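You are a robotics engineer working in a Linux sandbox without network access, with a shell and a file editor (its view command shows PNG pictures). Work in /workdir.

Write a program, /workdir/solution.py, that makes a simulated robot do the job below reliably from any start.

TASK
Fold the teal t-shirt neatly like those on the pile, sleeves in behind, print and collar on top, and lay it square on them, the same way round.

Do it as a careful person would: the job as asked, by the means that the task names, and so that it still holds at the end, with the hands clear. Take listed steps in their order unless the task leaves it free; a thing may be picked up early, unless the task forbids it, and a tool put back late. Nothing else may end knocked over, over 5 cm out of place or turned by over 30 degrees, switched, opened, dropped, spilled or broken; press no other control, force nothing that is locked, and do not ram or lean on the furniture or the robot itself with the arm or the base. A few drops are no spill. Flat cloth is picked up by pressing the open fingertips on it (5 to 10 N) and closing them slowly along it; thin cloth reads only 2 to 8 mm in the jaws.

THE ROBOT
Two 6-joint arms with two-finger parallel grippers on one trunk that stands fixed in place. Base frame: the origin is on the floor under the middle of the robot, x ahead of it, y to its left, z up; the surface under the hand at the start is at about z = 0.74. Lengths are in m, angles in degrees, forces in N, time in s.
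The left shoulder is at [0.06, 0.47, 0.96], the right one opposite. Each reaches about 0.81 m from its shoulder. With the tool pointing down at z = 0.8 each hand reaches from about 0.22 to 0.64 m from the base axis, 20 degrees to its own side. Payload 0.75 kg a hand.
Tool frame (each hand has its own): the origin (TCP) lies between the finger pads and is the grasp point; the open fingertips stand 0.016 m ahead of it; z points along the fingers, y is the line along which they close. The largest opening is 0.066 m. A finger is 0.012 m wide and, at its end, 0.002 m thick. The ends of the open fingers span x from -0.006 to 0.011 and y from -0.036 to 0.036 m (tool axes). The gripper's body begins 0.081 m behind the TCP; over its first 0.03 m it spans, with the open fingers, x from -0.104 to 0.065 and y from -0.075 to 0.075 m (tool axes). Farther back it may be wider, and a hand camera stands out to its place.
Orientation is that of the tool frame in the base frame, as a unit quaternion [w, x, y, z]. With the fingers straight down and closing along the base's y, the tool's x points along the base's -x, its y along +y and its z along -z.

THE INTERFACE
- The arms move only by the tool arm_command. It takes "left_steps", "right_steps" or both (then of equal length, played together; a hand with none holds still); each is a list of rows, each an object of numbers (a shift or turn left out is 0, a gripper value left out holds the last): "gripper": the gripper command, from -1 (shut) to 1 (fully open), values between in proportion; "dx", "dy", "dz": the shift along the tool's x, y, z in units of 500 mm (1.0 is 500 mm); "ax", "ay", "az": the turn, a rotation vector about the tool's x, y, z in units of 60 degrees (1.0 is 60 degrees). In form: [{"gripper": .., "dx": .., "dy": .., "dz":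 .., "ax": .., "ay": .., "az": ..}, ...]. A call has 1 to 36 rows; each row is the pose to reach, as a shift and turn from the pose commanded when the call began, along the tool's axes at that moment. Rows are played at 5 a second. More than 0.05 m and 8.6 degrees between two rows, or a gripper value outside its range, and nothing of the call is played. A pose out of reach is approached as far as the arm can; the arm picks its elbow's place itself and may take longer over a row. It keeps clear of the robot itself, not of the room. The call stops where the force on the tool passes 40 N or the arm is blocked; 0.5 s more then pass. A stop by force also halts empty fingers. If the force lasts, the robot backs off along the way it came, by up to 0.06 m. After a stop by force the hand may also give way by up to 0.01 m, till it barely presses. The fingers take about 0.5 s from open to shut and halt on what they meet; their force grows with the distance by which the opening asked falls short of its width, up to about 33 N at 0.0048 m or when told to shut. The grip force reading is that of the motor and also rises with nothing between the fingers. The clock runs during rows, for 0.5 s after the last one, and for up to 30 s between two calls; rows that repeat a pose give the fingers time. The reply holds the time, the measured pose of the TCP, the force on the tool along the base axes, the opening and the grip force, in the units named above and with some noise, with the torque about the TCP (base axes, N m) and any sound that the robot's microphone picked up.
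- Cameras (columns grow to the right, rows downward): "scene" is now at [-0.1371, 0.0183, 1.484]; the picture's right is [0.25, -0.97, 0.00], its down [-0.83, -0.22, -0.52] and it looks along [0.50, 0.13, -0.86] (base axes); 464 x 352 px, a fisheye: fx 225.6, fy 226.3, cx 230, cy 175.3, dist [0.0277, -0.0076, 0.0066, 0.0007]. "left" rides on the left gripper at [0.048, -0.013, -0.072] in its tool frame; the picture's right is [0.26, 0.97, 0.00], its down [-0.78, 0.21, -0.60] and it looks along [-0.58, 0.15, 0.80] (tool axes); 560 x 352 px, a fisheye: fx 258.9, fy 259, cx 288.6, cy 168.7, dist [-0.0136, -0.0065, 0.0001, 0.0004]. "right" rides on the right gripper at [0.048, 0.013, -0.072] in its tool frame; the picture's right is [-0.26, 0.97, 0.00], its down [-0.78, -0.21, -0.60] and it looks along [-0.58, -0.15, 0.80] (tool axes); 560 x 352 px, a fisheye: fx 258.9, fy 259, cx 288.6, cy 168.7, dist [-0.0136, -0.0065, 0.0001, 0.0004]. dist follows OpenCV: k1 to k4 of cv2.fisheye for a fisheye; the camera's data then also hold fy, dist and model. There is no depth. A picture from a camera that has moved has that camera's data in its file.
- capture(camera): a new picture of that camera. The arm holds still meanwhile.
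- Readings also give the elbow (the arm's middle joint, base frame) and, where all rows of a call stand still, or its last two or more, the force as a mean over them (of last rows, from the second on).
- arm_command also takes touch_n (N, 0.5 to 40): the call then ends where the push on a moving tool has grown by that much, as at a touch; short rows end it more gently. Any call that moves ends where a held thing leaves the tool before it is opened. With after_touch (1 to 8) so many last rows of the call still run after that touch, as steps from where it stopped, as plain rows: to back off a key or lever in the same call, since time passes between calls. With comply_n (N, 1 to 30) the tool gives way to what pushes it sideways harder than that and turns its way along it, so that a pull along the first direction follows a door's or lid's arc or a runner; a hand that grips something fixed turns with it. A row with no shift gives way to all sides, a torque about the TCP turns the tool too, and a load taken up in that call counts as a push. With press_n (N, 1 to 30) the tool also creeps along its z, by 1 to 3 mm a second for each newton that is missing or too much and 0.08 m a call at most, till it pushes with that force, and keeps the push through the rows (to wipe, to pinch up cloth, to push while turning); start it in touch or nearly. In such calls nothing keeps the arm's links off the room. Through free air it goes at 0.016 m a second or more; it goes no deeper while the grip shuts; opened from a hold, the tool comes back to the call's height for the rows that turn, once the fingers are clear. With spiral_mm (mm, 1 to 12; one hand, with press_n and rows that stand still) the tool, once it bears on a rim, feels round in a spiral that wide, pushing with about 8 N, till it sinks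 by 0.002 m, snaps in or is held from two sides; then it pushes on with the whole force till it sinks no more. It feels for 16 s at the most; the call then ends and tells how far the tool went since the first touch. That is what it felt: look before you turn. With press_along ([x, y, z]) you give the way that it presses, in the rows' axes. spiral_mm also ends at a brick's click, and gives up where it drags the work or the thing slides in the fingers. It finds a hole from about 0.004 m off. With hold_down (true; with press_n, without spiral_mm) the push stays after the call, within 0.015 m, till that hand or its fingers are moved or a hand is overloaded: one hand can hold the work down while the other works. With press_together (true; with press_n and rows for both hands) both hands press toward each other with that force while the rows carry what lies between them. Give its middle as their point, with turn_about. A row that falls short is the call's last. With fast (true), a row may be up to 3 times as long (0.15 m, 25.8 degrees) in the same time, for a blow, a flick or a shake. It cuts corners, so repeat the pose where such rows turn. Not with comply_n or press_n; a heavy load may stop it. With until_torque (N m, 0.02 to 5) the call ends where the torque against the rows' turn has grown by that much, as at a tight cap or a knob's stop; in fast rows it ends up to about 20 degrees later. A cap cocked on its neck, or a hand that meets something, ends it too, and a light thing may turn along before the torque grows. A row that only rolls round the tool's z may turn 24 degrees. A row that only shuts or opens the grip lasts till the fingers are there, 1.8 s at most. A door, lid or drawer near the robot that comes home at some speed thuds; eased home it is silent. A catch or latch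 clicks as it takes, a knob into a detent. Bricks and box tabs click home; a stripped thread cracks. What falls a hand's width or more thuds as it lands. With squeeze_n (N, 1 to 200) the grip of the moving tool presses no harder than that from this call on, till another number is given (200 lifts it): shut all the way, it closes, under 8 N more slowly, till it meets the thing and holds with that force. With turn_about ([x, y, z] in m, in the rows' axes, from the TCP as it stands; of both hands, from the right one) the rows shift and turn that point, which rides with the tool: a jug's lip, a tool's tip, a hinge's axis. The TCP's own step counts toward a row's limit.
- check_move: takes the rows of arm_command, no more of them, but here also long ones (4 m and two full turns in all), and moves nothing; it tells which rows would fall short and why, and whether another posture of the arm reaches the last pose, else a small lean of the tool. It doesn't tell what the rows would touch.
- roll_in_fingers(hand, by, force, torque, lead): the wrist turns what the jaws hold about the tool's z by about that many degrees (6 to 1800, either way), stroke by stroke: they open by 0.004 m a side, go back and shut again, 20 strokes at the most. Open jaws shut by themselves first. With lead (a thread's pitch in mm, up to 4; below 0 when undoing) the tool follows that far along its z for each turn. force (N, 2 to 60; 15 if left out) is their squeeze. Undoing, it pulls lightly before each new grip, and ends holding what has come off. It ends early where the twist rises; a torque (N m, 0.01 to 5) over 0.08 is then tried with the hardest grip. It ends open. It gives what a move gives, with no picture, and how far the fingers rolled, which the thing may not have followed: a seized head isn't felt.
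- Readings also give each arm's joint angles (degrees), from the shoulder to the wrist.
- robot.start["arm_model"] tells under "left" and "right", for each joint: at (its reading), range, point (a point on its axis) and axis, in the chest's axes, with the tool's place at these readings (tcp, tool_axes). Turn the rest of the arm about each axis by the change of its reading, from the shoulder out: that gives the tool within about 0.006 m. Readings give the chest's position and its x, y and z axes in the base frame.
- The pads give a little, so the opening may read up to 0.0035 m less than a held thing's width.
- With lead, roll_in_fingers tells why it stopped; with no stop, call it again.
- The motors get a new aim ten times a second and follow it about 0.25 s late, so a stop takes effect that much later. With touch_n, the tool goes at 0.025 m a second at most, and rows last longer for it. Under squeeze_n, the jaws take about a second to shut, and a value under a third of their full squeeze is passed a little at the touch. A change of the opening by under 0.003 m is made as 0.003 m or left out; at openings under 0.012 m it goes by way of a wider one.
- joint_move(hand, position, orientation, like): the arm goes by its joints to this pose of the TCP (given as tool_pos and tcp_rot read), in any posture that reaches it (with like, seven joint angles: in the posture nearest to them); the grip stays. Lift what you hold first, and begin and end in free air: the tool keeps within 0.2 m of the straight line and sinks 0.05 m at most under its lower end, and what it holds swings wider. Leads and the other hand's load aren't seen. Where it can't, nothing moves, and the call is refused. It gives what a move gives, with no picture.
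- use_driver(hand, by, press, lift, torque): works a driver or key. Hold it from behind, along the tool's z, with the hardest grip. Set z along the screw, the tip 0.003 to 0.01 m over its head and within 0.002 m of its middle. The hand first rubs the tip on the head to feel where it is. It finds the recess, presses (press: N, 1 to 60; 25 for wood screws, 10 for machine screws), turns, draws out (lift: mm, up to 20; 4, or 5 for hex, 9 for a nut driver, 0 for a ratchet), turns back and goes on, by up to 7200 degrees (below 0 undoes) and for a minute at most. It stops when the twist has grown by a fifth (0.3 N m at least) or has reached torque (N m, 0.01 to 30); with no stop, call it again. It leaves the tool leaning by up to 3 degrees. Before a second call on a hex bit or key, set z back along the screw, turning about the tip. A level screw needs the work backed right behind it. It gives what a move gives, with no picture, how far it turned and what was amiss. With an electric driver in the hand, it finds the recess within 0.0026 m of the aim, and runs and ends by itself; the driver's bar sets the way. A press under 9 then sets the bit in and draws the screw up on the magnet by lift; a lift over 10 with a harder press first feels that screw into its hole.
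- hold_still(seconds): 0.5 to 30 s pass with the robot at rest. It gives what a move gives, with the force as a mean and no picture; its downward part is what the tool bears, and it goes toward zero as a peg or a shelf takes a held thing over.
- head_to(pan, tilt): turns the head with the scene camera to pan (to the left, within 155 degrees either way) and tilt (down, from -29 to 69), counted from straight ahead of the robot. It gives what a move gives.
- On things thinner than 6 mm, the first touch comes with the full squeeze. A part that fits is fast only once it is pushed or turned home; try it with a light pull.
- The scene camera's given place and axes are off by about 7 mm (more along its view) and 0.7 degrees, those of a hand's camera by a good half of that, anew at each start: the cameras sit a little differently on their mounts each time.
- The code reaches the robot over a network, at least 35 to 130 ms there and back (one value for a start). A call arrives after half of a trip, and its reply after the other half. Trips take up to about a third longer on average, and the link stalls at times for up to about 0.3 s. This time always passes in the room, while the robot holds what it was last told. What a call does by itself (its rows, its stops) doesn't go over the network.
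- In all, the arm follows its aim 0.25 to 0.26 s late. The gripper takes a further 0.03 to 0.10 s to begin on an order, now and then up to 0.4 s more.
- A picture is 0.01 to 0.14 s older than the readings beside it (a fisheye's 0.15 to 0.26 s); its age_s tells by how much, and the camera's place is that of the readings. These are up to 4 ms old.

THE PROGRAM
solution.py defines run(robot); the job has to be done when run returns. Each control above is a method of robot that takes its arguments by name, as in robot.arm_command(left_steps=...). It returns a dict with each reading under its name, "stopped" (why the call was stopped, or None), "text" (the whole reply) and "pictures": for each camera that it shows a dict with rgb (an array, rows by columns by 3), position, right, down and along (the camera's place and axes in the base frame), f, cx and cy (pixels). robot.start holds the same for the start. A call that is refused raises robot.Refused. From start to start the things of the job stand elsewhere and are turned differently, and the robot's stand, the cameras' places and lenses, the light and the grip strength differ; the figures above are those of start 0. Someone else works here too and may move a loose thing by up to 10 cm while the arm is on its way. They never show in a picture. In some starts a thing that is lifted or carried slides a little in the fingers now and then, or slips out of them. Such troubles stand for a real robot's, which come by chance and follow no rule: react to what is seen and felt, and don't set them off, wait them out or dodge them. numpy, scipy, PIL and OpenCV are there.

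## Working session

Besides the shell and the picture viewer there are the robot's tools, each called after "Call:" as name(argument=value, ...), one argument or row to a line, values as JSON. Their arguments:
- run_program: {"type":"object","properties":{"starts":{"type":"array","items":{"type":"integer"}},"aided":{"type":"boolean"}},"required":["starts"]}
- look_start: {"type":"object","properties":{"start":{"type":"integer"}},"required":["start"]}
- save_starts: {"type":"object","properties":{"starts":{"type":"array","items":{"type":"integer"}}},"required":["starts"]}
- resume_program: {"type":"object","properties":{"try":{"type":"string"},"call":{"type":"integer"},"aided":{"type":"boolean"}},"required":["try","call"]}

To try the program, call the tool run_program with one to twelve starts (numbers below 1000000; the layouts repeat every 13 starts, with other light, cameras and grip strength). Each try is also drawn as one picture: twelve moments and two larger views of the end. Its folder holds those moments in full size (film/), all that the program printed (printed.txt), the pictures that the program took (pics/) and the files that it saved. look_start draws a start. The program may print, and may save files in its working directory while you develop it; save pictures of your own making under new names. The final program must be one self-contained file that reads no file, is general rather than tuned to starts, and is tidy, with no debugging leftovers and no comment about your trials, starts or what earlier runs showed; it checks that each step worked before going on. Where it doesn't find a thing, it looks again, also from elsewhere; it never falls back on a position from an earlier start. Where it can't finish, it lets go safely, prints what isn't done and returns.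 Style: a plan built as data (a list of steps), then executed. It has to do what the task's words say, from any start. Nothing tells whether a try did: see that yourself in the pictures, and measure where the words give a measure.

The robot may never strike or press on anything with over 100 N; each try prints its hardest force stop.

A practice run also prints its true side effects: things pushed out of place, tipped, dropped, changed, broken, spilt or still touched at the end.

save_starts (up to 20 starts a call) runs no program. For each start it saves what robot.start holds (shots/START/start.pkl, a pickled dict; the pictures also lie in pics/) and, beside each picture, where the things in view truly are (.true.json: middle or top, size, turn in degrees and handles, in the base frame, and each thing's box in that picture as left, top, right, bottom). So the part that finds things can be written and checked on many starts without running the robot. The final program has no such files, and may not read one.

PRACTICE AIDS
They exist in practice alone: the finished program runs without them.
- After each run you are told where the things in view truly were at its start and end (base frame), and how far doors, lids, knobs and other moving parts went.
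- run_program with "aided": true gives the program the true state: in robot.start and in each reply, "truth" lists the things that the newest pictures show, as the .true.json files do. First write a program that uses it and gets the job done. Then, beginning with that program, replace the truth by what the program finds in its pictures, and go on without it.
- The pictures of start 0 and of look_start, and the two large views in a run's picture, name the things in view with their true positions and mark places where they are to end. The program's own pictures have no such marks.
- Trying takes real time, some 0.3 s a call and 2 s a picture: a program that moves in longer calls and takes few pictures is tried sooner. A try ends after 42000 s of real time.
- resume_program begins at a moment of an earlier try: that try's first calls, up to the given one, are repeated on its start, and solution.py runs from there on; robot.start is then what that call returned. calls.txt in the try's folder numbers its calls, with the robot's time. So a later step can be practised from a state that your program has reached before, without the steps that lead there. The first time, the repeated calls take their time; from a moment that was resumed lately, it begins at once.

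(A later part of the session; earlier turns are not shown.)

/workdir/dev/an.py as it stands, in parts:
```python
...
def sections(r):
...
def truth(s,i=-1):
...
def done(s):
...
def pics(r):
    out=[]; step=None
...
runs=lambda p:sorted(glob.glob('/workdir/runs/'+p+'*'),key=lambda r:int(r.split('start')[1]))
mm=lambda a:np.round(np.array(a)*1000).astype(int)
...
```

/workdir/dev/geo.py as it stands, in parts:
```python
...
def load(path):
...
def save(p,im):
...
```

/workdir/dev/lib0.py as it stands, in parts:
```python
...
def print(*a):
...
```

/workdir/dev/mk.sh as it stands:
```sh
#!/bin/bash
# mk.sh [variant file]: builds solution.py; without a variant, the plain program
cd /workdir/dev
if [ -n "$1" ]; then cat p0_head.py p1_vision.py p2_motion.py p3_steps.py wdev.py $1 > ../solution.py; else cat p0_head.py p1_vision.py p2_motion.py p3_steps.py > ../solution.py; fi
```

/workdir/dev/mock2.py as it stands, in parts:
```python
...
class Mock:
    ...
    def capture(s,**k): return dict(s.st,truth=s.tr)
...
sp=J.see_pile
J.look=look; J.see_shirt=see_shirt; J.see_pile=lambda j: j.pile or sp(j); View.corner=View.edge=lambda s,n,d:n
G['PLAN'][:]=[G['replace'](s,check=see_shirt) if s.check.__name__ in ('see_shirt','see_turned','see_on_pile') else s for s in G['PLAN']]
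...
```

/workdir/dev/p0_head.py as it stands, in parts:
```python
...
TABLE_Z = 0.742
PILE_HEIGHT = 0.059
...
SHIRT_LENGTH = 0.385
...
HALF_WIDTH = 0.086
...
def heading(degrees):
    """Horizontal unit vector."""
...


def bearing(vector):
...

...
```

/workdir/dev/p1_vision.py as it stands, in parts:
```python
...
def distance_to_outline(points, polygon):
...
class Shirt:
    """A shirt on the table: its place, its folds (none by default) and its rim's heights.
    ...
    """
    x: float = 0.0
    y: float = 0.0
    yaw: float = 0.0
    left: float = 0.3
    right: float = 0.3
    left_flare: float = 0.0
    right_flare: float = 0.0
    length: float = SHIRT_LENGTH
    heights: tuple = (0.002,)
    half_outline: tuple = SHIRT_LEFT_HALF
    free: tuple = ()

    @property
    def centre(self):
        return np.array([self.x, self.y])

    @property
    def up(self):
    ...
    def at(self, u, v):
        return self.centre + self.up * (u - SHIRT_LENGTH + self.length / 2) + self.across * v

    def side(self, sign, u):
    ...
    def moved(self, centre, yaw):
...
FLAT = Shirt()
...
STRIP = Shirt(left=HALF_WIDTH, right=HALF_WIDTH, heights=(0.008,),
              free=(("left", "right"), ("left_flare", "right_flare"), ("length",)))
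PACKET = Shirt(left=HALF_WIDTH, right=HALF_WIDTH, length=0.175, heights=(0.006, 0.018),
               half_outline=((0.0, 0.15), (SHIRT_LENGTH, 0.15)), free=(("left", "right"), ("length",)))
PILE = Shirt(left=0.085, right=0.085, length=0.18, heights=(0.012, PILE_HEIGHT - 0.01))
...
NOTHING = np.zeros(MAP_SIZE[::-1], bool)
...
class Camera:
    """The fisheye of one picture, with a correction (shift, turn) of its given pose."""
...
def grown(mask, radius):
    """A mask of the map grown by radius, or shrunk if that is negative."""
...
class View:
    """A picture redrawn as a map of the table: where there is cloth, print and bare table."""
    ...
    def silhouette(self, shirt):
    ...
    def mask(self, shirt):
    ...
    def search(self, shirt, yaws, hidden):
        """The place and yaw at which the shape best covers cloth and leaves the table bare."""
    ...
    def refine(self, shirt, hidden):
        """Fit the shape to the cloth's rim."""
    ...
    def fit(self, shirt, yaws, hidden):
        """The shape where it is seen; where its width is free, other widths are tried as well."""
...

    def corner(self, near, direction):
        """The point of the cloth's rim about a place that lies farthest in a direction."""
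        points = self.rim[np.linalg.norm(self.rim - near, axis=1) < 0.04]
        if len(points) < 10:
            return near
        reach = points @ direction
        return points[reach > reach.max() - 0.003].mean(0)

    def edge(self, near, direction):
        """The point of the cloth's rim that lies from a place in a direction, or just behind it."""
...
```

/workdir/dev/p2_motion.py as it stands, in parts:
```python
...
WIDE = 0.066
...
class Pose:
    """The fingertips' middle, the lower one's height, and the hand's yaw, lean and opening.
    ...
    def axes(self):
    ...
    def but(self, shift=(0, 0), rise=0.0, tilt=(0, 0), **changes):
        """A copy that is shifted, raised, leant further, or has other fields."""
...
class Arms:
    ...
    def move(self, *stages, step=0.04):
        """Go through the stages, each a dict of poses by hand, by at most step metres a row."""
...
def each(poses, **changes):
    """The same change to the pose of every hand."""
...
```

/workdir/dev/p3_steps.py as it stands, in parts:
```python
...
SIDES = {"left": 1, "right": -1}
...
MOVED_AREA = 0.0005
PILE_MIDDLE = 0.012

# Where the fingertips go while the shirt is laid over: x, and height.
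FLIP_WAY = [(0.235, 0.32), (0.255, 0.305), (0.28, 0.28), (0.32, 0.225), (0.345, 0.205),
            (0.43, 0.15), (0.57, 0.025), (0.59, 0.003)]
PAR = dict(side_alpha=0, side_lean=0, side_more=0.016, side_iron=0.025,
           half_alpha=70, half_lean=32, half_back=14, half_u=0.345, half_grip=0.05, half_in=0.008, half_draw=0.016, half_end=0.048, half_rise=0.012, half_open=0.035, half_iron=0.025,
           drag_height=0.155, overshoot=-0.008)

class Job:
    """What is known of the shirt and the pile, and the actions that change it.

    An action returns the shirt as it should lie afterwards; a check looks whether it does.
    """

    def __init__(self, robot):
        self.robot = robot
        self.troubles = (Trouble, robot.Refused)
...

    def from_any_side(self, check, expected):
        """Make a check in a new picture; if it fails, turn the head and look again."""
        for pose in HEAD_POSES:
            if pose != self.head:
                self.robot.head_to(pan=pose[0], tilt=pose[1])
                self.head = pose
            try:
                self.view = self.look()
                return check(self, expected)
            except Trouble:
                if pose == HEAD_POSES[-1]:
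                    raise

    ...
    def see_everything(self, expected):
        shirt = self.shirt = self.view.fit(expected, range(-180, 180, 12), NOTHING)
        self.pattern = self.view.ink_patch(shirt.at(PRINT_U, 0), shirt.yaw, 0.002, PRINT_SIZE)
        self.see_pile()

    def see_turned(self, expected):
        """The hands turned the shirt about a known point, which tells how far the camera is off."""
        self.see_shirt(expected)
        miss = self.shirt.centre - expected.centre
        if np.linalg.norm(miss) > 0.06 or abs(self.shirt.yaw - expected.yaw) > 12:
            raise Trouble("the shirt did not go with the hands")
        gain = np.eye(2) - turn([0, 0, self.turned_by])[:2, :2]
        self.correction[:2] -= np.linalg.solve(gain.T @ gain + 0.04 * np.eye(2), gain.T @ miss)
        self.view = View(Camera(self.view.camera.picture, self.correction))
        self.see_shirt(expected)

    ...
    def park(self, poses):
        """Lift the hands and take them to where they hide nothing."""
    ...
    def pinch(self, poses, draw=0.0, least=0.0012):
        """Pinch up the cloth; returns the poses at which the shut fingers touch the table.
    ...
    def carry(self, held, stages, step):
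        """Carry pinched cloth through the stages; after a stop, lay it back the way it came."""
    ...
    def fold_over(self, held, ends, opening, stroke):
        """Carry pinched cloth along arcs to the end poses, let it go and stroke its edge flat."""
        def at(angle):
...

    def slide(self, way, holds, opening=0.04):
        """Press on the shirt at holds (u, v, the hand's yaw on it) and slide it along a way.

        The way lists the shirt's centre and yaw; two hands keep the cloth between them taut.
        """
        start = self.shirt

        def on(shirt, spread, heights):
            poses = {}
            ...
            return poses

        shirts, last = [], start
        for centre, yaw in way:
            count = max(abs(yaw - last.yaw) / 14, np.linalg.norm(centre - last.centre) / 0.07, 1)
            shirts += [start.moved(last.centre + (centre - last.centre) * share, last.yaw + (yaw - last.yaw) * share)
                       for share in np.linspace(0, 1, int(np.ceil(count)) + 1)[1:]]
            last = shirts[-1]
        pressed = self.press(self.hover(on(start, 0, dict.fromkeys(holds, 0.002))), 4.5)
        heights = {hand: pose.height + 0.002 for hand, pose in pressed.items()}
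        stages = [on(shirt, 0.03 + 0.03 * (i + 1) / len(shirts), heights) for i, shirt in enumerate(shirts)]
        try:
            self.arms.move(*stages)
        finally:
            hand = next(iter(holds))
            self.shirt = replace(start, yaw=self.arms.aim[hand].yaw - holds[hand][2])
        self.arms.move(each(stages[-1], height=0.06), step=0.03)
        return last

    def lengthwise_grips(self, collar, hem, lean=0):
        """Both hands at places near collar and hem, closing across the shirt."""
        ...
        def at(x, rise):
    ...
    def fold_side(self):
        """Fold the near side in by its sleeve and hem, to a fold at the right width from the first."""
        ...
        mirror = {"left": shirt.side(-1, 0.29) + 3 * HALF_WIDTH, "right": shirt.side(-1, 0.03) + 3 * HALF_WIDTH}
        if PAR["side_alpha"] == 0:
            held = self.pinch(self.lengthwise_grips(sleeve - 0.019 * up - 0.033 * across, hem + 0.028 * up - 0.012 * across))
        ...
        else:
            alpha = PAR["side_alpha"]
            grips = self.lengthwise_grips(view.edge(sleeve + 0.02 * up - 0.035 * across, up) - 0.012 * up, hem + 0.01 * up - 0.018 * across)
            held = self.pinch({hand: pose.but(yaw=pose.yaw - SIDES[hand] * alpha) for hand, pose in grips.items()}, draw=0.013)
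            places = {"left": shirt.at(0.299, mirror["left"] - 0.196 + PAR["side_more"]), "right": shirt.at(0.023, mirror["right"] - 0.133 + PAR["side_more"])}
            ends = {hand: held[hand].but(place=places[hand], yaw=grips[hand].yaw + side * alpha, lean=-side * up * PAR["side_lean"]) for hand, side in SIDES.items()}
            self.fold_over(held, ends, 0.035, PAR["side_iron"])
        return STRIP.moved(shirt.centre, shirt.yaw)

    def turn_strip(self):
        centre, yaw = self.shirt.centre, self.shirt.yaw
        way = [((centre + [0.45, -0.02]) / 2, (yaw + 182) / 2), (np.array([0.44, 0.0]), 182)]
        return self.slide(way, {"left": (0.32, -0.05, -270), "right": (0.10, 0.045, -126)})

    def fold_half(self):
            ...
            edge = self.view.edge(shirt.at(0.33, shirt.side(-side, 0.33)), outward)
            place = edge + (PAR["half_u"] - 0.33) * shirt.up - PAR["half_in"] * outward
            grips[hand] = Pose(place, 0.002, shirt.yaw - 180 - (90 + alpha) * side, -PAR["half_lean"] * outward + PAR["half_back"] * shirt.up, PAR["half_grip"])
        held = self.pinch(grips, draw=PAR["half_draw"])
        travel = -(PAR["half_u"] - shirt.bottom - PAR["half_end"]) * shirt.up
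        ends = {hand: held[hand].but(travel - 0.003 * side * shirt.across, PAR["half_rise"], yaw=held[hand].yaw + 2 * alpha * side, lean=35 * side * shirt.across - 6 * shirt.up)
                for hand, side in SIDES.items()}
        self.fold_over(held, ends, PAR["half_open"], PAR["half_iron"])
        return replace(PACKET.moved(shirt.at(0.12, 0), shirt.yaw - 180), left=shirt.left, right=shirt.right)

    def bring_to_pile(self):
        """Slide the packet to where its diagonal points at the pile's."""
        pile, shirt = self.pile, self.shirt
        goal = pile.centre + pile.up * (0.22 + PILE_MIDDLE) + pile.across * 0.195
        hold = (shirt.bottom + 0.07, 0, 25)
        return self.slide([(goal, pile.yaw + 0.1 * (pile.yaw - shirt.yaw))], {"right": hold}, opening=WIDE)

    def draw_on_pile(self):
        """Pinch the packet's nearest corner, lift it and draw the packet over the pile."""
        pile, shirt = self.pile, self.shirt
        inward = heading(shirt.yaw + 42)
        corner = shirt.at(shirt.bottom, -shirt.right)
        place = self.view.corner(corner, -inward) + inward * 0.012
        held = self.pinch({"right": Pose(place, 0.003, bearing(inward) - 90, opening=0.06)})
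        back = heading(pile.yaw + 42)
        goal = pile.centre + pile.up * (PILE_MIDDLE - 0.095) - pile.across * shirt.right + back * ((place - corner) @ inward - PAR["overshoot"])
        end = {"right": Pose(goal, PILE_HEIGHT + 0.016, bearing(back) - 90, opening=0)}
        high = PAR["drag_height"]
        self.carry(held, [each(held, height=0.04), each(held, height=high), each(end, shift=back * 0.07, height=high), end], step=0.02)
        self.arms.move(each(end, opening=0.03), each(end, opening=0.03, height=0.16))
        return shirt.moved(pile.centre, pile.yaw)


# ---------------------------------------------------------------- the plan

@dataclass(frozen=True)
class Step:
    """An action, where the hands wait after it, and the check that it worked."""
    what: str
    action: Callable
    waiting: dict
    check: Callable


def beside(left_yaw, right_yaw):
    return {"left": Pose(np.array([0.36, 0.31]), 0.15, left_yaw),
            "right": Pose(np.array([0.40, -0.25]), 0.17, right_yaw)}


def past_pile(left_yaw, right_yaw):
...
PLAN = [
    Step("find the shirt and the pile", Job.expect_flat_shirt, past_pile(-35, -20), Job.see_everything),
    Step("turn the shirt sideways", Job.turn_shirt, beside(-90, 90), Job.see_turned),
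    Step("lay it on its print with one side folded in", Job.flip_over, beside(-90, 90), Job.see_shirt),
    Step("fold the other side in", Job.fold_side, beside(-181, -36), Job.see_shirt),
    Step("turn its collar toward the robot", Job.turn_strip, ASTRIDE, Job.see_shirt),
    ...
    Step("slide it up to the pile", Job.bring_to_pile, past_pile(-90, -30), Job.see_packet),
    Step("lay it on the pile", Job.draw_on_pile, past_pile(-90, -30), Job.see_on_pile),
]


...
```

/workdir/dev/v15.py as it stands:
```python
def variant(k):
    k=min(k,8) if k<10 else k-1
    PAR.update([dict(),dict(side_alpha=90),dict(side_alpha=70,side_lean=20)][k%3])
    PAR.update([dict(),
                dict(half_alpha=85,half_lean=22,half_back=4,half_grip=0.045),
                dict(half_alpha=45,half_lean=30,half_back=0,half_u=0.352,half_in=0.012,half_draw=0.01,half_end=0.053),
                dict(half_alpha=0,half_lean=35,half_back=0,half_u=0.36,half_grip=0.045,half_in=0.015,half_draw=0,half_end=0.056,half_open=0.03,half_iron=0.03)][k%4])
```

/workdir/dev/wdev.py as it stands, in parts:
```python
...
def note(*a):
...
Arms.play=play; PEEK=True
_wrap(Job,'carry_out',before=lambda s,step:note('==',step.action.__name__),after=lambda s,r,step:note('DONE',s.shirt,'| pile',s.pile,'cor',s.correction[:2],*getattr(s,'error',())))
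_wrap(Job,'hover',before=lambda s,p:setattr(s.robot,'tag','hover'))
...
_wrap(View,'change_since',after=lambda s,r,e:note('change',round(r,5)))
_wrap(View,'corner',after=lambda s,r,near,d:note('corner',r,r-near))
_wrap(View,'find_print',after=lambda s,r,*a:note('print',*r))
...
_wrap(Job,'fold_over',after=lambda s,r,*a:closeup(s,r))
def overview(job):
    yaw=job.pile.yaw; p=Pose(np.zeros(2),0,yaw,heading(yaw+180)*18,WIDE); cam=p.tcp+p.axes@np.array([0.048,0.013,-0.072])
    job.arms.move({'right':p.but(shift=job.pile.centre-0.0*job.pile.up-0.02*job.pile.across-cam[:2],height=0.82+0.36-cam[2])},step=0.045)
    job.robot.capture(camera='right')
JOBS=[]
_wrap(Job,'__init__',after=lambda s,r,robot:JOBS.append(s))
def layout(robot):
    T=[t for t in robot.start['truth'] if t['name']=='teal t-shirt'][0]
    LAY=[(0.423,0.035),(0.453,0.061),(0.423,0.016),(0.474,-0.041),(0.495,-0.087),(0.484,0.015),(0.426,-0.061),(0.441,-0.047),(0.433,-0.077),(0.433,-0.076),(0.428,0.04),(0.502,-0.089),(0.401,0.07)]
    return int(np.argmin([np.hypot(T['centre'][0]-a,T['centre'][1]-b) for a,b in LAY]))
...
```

```bash
cd /workdir/dev; cat > sc.py <<'E'
import json,glob,sys,re,time,numpy as np,cv2
exec(open('p0_head.py').read()+open('p1_vision.py').read()+open('p2_motion.py').read())
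from geo import load
from an import *
O=[]
for r in [r for p in sys.argv[1].split(',') for r in runs(p)]:
    S=sections(r); P=pics(r)
    if 'bring_to_pile' not in S: continue
    cor=np.zeros(6); cor[:2]=np.array(re.search(r'cor \[\s*(\S+)\s+(\S+?)\s*\]',S['turn_shirt'].split('DONE')[-1]).groups(),float)
    T=np.array(re.search(r'PILE (\S+) (\S+) (\S+)',open(r+'/log.txt').read()).groups(),float)
    d=done(S['turn_shirt']); v=View(Camera(load([f for t,f in P if t==('turn_shirt','look')][-1]),cor)); s=v.refine(FLAT.moved(d[:2],d[2]),NOTHING)
    v0=View(Camera(load([f for t,f in P if t==('expect_flat_shirt','look')][-1]),cor)); d0=done(S['expect_flat_shirt']); s0=v0.refine(FLAT.moved(d0[:2]+cor[:2],d0[2]),NOTHING)
    def aff(v,s):
        rim=v.rim[distance_to_outline(v.rim,v.silhouette(s))<0.012]; sil=v.silhouette(s)
        f=lambda c:distance_to_outline(rim,s.centre+c[:2]+(sil-s.centre)@(np.eye(2)+c[2:6].reshape(2,2)).T)
        return least_squares(f,np.zeros(6),loss='cauchy',f_scale=0.002,x_scale=[1,1,5,5,5,5]).x[2:]
    a=aff(v,s); a0=aff(v0,s0)
    p=v.fit(PILE,[T[2]],grown(v.mask(s),0.01)); e=p.centre+0.012*p.up-T[:2]
    c,n,_=truth(S['turn_shirt']); es=s.centre-((c[0]+c[1])/2+n)[:2]/2
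    O.append([*e,*es,*a,*a0,*(T[:2]-s.centre)]); print(r.split('start')[1],mm(e),mm(e-es),mm(a[[0,3]]),mm(a0[[0,3]]))
O=np.array(O); np.save('/tmp/O.npy',O); y=O[:,1]-O[:,3]
for n,i in (('axx',4),('ayy',7),('a0xx',8),('a0yy',11)): print(n,mm(O[:,i].mean()),mm(O[:,i].std()),np.corrcoef(y,O[:,i])[0,1].round(2),np.corrcoef(O[:,1],O[:,i])[0,1].round(2))
print(mm(O[:,:2].std(0)))
E
python3 sc.py 013,014,015
```

```text
52 [ 2 -1] [-3 -5] [-5  2] [21 -3]
53 [-1 17] [-3  3] [ -5 -30] [-22 -36]
54 [5 4] [-2  3] [ -5 -26] [-24 -28]
55 [-13   7] [-3 14] [-41 -19] [-15 -26]
56 [-3 -9] [ -9 -10] [-8  8] [20  4]
57 [ 0 -5] [-1  1] [-21 -13] [  0 -15]
58 [ 1 -9] [-4 -8] [-10   8] [22 -1]
61 [ 3 -7] [ 4 -3] [-12  -6] [  9 -11]
62 [-2 -1] [-3 -2] [-10  -1] [13 -9]
63 [ 0 -9] [-4 -6] [1 3] [23 -8]
64 [-1  3] [-6 -1] [-21  -6] [ -5 -17]
65 [-9  1] [-7 -2] [-8  5] [20 -7]
66 [ 5 -6] [  4 -12] [ 3 11] [30  5]
67 [-2 -3] [2 1] [-18  -5] [  6 -15]
68 [-4  8] [-9  8] [-29 -10] [ -7 -24]
69 [ 9 -3] [11  0] [-30 -18] [ -5 -19]
70 [1 3] [-1  3] [ -2 -22] [-23 -24]
71 [ 6 -8] [ 9 -9] [-18   4] [ 8 -2]
72 [7 1] [ 1 -6] [-13  -8] [15 -6]
73 [3 2] [6 4] [-28 -17] [ -1 -20]
75 [ 3 -7] [ 9 -7] [-13 -13] [12 -2]
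76 [ 1 -5] [-3 -2] [-18 -14] [ 13 -15]
77 [ 9 -3] [ 7 -8] [-3 12] [23 -1]
78 [3 4] [ 3 -2] [-17  -7] [ 10 -12]
79 [6 4] [ 7 -1] [-33  -8] [ -4 -16]
80 [ 4 -1] [-5 -1] [-28  -9] [ -2 -17]
81 [1 5] [-5  3] [-26  -6] [ -3 -22]
82 [-6  3] [1 9] [-10 -28] [-24 -23]
83 [14  2] [7 1] [-25 -10] [ -8 -21]
84 [ 2 -2] [-4 -1] [-17  -3] [ 17 -10]
85 [-7 -2] [-8 -8] [0 7] [28  5]
86 [ 0 -5] [-1 -3] [-11  -3] [13 -9]
88 [-2 21] [12 16] [-15 -23] [-23 -35]
89 [-4  6] [-9  4] [-33 -14] [-11 -24]
90 [-1  3] [2 0] [-19  -8] [  0 -14]
axx -16 11 -0.51 -0.28
ayy -8 11 -0.78 -0.63
a0xx 4 16 -0.83 -0.71
a0yy -14 10 -0.89 -0.8
[5 7]
```

```bash
cd /workdir/dev; python3 - <<'E'
s=open('p1_vision.py').read()
s=s.replace("""    length: float = SHIRT_LENGTH
""","""    length: float = SHIRT_LENGTH
    scale: float = 1.0
""").replace("""        return self.centre + self.up * (u - SHIRT_LENGTH + self.length / 2) + self.across * v
""","""        along = u - SHIRT_LENGTH + self.length / 2
        return self.centre + self.scale * (self.up * along + self.across * v)
""")
open('p1_vision.py','w').write(s)
E
cat > sc2.py <<'E'
import json,glob,sys,re,time,numpy as np,cv2
exec(open('p0_head.py').read()+open('p1_vision.py').read()+open('p2_motion.py').read())
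from geo import load
from an import *
O=np.load('/tmp/O.npy'); K=[]
for r in [r for p in sys.argv[1].split(',') for r in runs(p)]:
    S=sections(r); P=pics(r)
    if 'bring_to_pile' not in S: continue
    k=[]
    for st in ('expect_flat_shirt','turn_shirt'):
        v=View(Camera(load([f for t,f in P if t==(st,'look')][-1]),np.zeros(6))); d=done(S[st]); s=v.fit(FLAT,[d[2]],NOTHING)
        k.append(v.refine(replace(s,scale=0.99,free=(('scale',),)),NOTHING).scale)
    K.append(k)
K=np.array(K); print(K.mean(0),K.std(0),np.corrcoef(K.T)[0,1])
for n,k in (('first',K[:,0]),('second',K[:,1]),('mean',K.mean(1))):
    for nominal in (0.985,0.99,0.995):
        e=O[:,:2]-(k[:,None]/nominal-1)*O[:,12:14]; print(n,nominal,mm(e.mean(0)),(e.std(0)*1e3).round(1),mm(abs(e).max(0)))
E
python3 sc2.py 013,014,015
```

```text
[0.99346953 0.9909112 ] [0.01319406 0.01253237] 0.8427795624147547
first 0.985 [2 4] [5.6 4.7] [14 17]
first 0.99 [1 2] [5.5 4.7] [14 15]
first 0.995 [1 0] [5.4 4.7] [14 14]
second 0.985 [1 3] [5.6 4.9] [14 12]
second 0.99 [1 1] [5.5 5. ] [14 11]
second 0.995 [ 1 -2] [5.4 5. ] [14 13]
mean 0.985 [2 3] [5.6 4.6] [14 15]
mean 0.99 [1 1] [5.5 4.6] [14 13]
mean 0.995 [ 1 -1] [5.4 4.6] [14 11]
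```

```bash
cd /workdir/dev; mkdir -p old15; cp p?_*.py wdev.py old15/; python3 - <<'E'
s=open('p1_vision.py').read()
s=s.replace('''    def corner(self, near, direction):
        """The point of the cloth's rim about a place that lies farthest in a direction."""
        points = self.rim[np.linalg.norm(self.rim - near, axis=1) < 0.04]
''','''    def corner(self, near, direction, beyond=0.04):
        """The point of the cloth's rim about a place that lies farthest in a direction."""
        offsets = self.rim - near
        points = self.rim[(np.linalg.norm(offsets, axis=1) < 0.04) & (offsets @ direction < beyond)]
''')
s=s.replace("PACKET = Shirt(left=HALF_WIDTH, right=HALF_WIDTH, length=0.175,","PACKET = Shirt(left=HALF_WIDTH, right=HALF_WIDTH, length=0.185,")
open('p1_vision.py','w').write(s)

s=open('p3_steps.py').read()
a=s.index('PAR = dict('); b=s.index('class Job')
s=s[:a]+'''PAR = dict(side_alpha=70, side_lean=20, cuff_more=0.05, hem_more=0.036, side_iron=0.025,
           half_alpha=70, half_u=0.345, half_draw=0.016, half_end=0.02, half_spread=0.006, half_iron=0.015,
           drag_height=0.15, drag_angle=48, drag_u=0.012, drag_v=-0.011)


'''+s[b:]
s=s.replace('''        shirt = self.shirt = self.view.fit(expected, range(-180, 180, 12), NOTHING)
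''','''        """Find the shirt, whose size tells how far the camera's height is off, and the pile."""
        view = self.view
        shirt = view.fit(expected, range(-180, 180, 12), NOTHING)
        scale = view.refine(replace(shirt, scale=RIM_SCALE, free=(("scale",),)), NOTHING).scale
        self.correct_camera([0, 0, (view.camera.position[2] - TABLE_Z) * (RIM_SCALE / scale - 1)])
        shirt = self.shirt = self.view.fit(expected, [shirt.yaw], NOTHING)
''')
s=s.replace('''        self.correction[:2] -= np.linalg.solve(gain.T @ gain + 0.04 * np.eye(2), gain.T @ miss)
        self.view = View(Camera(self.view.camera.picture, self.correction))
''','''        self.correct_camera([*-np.linalg.solve(gain.T @ gain + 0.04 * np.eye(2), gain.T @ miss), 0])
''')
s=s.replace('''    def from_any_side(''','''    def correct_camera(self, shift):
        self.correction[:3] += shift
        self.view = View(Camera(self.view.camera.picture, self.correction))

    def from_any_side(''')
s=s.replace("PILE_MIDDLE = 0.012\n","PILE_MIDDLE = 0.012\nRIM_SCALE = 0.994\n")
a=s.index('        if PAR["side_alpha"] == 0:'); b=s.index('        return STRIP.moved')
s=s[:a]+'''        alpha = PAR["side_alpha"]
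        grips = self.lengthwise_grips(view.edge(sleeve + 0.02 * up - 0.035 * across, up) - 0.012 * up, hem + 0.01 * up - 0.018 * across)
        held = self.pinch({hand: pose.but(yaw=pose.yaw - SIDES[hand] * alpha) for hand, pose in grips.items()}, draw=0.013)
        places = {"left": shirt.at(0.299, mirror["left"] - 0.196 + PAR["cuff_more"]), "right": shirt.at(0.023, mirror["right"] - 0.133 + PAR["hem_more"])}
        ends = {hand: held[hand].but(place=places[hand], yaw=grips[hand].yaw + side * alpha, lean=-side * up * PAR["side_lean"]) for hand, side in SIDES.items()}
        self.fold_over(held, ends, 0.035, PAR["side_iron"])
'''+s[b:]
s=s.replace('''- PAR["half_in"] * outward''','''- 0.008 * outward''').replace('''-PAR["half_lean"] * outward + PAR["half_back"] * shirt.up, PAR["half_grip"])''','''-32 * outward + 14 * shirt.up, 0.05)''')
s=s.replace('''travel - 0.003 * side * shirt.across, PAR["half_rise"],''','''travel - PAR["half_spread"] * side * shirt.across, 0.012,''').replace("lean=35 * side * shirt.across - 6 * shirt.up)","lean=31 * side * shirt.across - 12 * shirt.up)").replace('''PAR["half_open"]''','0.035')
s=s.replace("(np.array([0.44, 0.0]), 182)","(np.array([0.435, 0.0]), 182)").replace("shirt.at(0.12, 0), shirt.yaw - 180","shirt.at(0.09, 0), shirt.yaw - 180")
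s=s.replace("def slide(self, way, holds, opening=0.04):","def slide(self, way, holds, opening=0.04, floor=0.0):").replace("dict.fromkeys(holds, 0.002))), 4.5)","dict.fromkeys(holds, floor + 0.002))), 4.5)").replace("self.arms.move(each(stages[-1], height=0.06), step=0.03)","self.arms.move(each(stages[-1], height=floor + 0.06), step=0.03)")
a=s.index('    def bring_to_pile('); b=s.index('# ---------------------------------------------------------------- the plan')
s=s[:a]+'''    def bring_to_pile(self):
        """Slide the packet to where its diagonal points at the pile's."""
        for _ in range(3):
            pile, shirt = self.pile, self.shirt
            goal = pile.centre + pile.up * PILE_MIDDLE + heading(pile.yaw + PAR["drag_angle"] - 2) * 0.315
            yaw = pile.yaw + PAR["drag_angle"] - 44
            if np.linalg.norm(goal - shirt.centre) < 0.02 and abs(yaw - shirt.yaw) < 10:
                break
            hold = (shirt.bottom + 0.075, 0, 25)
            expected = self.slide([(goal, yaw + 0.1 * (yaw - shirt.yaw))], {"right": hold}, opening=WIDE)
            self.park(past_pile(-90, -30))
            self.from_any_side(Job.see_packet, expected)
        return self.shirt

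    def draw_on_pile(self):
        """Pinch the packet's nearest corner, lift it and draw the packet over the pile."""
        pile, shirt = self.pile, self.shirt
        inward = heading(shirt.yaw + 42)
        corner = shirt.at(shirt.bottom, -shirt.right)
        place = self.view.corner(corner, -inward, beyond=0.008) + inward * 0.012
        held = self.pinch({"right": Pose(place, 0.003, bearing(inward) - 90, opening=0.06)})
        goal = (pile.centre + pile.up * (PILE_MIDDLE - 0.095 + PAR["drag_u"]) + pile.across * (PAR["drag_v"] - shirt.right)
                + heading(pile.yaw + 42) * ((place - corner) @ inward + 0.008))
        end = {"right": Pose(goal, PILE_HEIGHT + 0.016, pile.yaw + 45 - 90, opening=0)}
        high, back = PAR["drag_height"], heading(pile.yaw + PAR["drag_angle"])
        self.carry(held, [each(held, height=0.04), each(held, height=high), each(end, shift=back * 0.07, height=high), end], step=0.02)
        self.arms.move(each(end, opening=0.03), each(end, opening=0.03, height=0.16))
        return shirt.moved(pile.centre, pile.yaw)

    def square_up(self):
        """Slide the packet on the pile till its print lies over the one below."""
        shift, angle = self.error
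        self.shirt = shirt = self.shirt.moved(self.pile.centre + self.pile.up * PILE_MIDDLE + shift, self.pile.yaw + angle)
        self.slide([(shirt.centre - shift, self.pile.yaw)], {"right": (shirt.bottom + 0.09, 0, 0)}, opening=WIDE, floor=PILE_HEIGHT + 0.012)
        return shirt.moved(self.pile.centre, self.pile.yaw)


'''+s[b:]
s=s.replace('''past_pile(-90, -30), Job.see_on_pile),
''','''past_pile(-90, -30), Job.see_on_pile),
    Step("set it square", Job.square_up, past_pile(-90, -30), Job.see_on_pile),
''')
open('p3_steps.py','w').write(s)

s=open('wdev.py').read()
a=s.index('def overview'); b=s.index('JOBS=[]')
s=s[:a]+'''def overview(job):
    yaw=110; p=Pose(np.zeros(2),0,yaw,heading(yaw+180)*52,WIDE); cam=p.tcp+p.axes@np.array([0.048,0.013,-0.072])
    job.arms.move({'right':p.but(shift=job.pile.centre+0.012*job.pile.up-cam[:2],height=0.82+0.30-cam[2])},step=0.045)
    job.robot.capture(camera='right')
_su=Job.square_up
def square_up(job):
    overview(job); return _su(job)
PLAN[-1]=replace(PLAN[-1],action=square_up)
'''+s[b:]
s=s.replace("'cor',s.correction[:2],","'cor',s.correction[:2],'dz',round(s.correction[2],4),").replace("lambda s,r,near,d:note('corner'","lambda s,r,near,d,**k:note('corner'")
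open('wdev.py','w').write(s)
open('v16.py','w').write('''def variant(k):
    k=min(k,8) if k<10 else k-1
    PAR.update([dict(),dict(cuff_more=0.06,hem_more=0.048),dict(side_alpha=55,hem_more=0.042)][k%3])
    PAR.update([dict(),dict(half_end=0.0),dict(half_alpha=60,half_draw=0.01,half_iron=0.025),dict(half_end=0.0,half_u=0.335,half_spread=0.012,half_iron=0.025)][k%4])
    PAR.update(drag_angle=(48,53)[k//6])
''')
E
sed -i "s/View.corner=View.edge=lambda s,n,d:n/View.corner=View.edge=lambda s,n,d,**k:n; J.error=(np.array([0.01,0.01]),-8)/" mock2.py; ./mk.sh v16.py; python3 mock2.py 0 1 2 3 4 5 6 7 8 10 11 12
```

```text
0 Could not turn the shirt sideways: something has been moved. Trying again.
0 Could not set it square: the fingers do not meet the table. Trying again.
0 Could not set it square: the fingers do not meet the table. Trying again.
0 Could not set it square: the fingers do not meet the table. Trying again.
0 Stopped: the fingers do not meet the table. Not done: set it square.
0 time 199; 1 Could not set it square: the fingers do not meet the table. Trying again.
1 Could not set it square: the fingers do not meet the table. Trying again.
1 Could not set it square: the fingers do not meet the table. Trying again.
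1 Stopped: the fingers do not meet the table. Not done: set it square.
1 time 190; 2 Could not set it square: the fingers do not meet the table. Trying again.
2 Could not set it square: the fingers do not meet the table. Trying again.
2 Could not set it square: the fingers do not meet the table. Trying again.
2 Stopped: the fingers do not meet the table. Not done: set it square.
2 time 185; 3 Could not turn the shirt sideways: something has been moved. Trying again.
3 Could not set it square: the fingers do not meet the table. Trying again.
3 Could not set it square: the fingers do not meet the table. Trying again.
3 Could not set it square: the fingers do not meet the table. Trying again.
3 Stopped: the fingers do not meet the table. Not done: set it square.
3 time 201; 4 Could not turn the shirt sideways: something has been moved. Trying again.
4 Could not set it square: the fingers do not meet the table. Trying again.
4 Could not set it square: the fingers do not meet the table. Trying again.
4 Could not set it square: the fingers do not meet the table. Trying again.
4 Stopped: the fingers do not meet the table. Not done: set it square.
4 time 197; 5 Could not set it square: the fingers do not meet the table. Trying again.
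5 Could not set it square: the fingers do not meet the table. Trying again.
5 Could not set it square: the fingers do not meet the table. Trying again.
5 Stopped: the fingers do not meet the table. Not done: set it square.
5 time 191; 6 Could not set it square: the fingers do not meet the table. Trying again.
6 Could not set it square: the fingers do not meet the table. Trying again.
6 Could not set it square: the fingers do not meet the table. Trying again.
6 Stopped: the fingers do not meet the table. Not done: set it square.
6 time 189; 7 Could not turn the shirt sideways: something has been moved. Trying again.
7 Could not set it square: the fingers do not meet the table. Trying again.
7 Could not set it square: the fingers do not meet the table. Trying again.
7 Could not set it square: the fingers do not meet the table. Trying again.
7 Stopped: the fingers do not meet the table. Not done: set it square.
7 time 199; 8 Could not set it square: the fingers do not meet the table. Trying again.
8 Could not set it square: the fingers do not meet the table. Trying again.
8 Could not set it square: the fingers do not meet the table. Trying again.
8 Stopped: the fingers do not meet the table. Not done: set it square.
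8 time 186; 10 Could not set it square: the fingers do not meet the table. Trying again.
10 Could not set it square: the fingers do not meet the table. Trying again.
10 Could not set it square: the fingers do not meet the table. Trying again.
10 Stopped: the fingers do not meet the table. Not done: set it square.
10 time 192; 11 Could not turn the shirt sideways: something has been moved. Trying again.
11 Could not set it square: the fingers do not meet the table. Trying again.
11 Could not set it square: the fingers do not meet the table. Trying again.
11 Could not set it square: the fingers do not meet the table. Trying again.
11 Stopped: the fingers do not meet the table. Not done: set it square.
11 time 199; 12 Could not set it square: the fingers do not meet the table. Trying again.
12 Could not set it square: the fingers do not meet the table. Trying again.
12 Could not set it square: the fingers do not meet the table. Trying again.
12 Stopped: the fingers do not meet the table. Not done: set it square.
12 time 187; 
```

```bash
cd /workdir; ls; ls dev; wc -l dev/p*.py dev/wdev.py dev/v16.py dev/mock2.py; cat dev/mk.sh
```

```text
dev
pics
runs
shots
solution.py
start0
all.png
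an.py
cat.py
cu.py
e1.py
e2.py
e3.py
e4.py
e5.py
e6.py
e7.py
fin.py
geo.py
lib0.py
log.txt
mk.sh
mock.py
mock2.py
multi.py
old12
old14
old15
p0_head.py
p1_vision.py
p2_motion.py
p3_old_tuck.py
p3_steps.py
pe.py
pf.py
pk.py
reach.py
sc.py
sc2.py
sheet.py
sl.py
st.py
t.png
t2.png
t3.png
t4.png
t5.png
tc.py
tcol.py
tf.py
tm.py
tops.py
tp.py
tp2.py
tq.py
tv1.py
tv2.py
v10.py
v13.py
v14.py
v15.py
v16.py
w10.py
w9.py
wbase.py
wd.py
wdev.py
x1.py
   55 dev/p0_head.py
  280 dev/p1_vision.py
  139 dev/p2_motion.py
  188 dev/p3_old_tuck.py
  381 dev/p3_steps.py
   13 dev/pe.py
    8 dev/pf.py
   23 dev/pk.py
   64 dev/wdev.py
    5 dev/v16.py
   48 dev/mock2.py
 1204 total
#!/bin/bash
# mk.sh [variant file]: builds solution.py; without a variant, the plain program
cd /workdir/dev
if [ -n "$1" ]; then cat p0_head.py p1_vision.py p2_motion.py p3_steps.py wdev.py $1 > ../solution.py; else cat p0_head.py p1_vision.py p2_motion.py p3_steps.py > ../solution.py; fi
```

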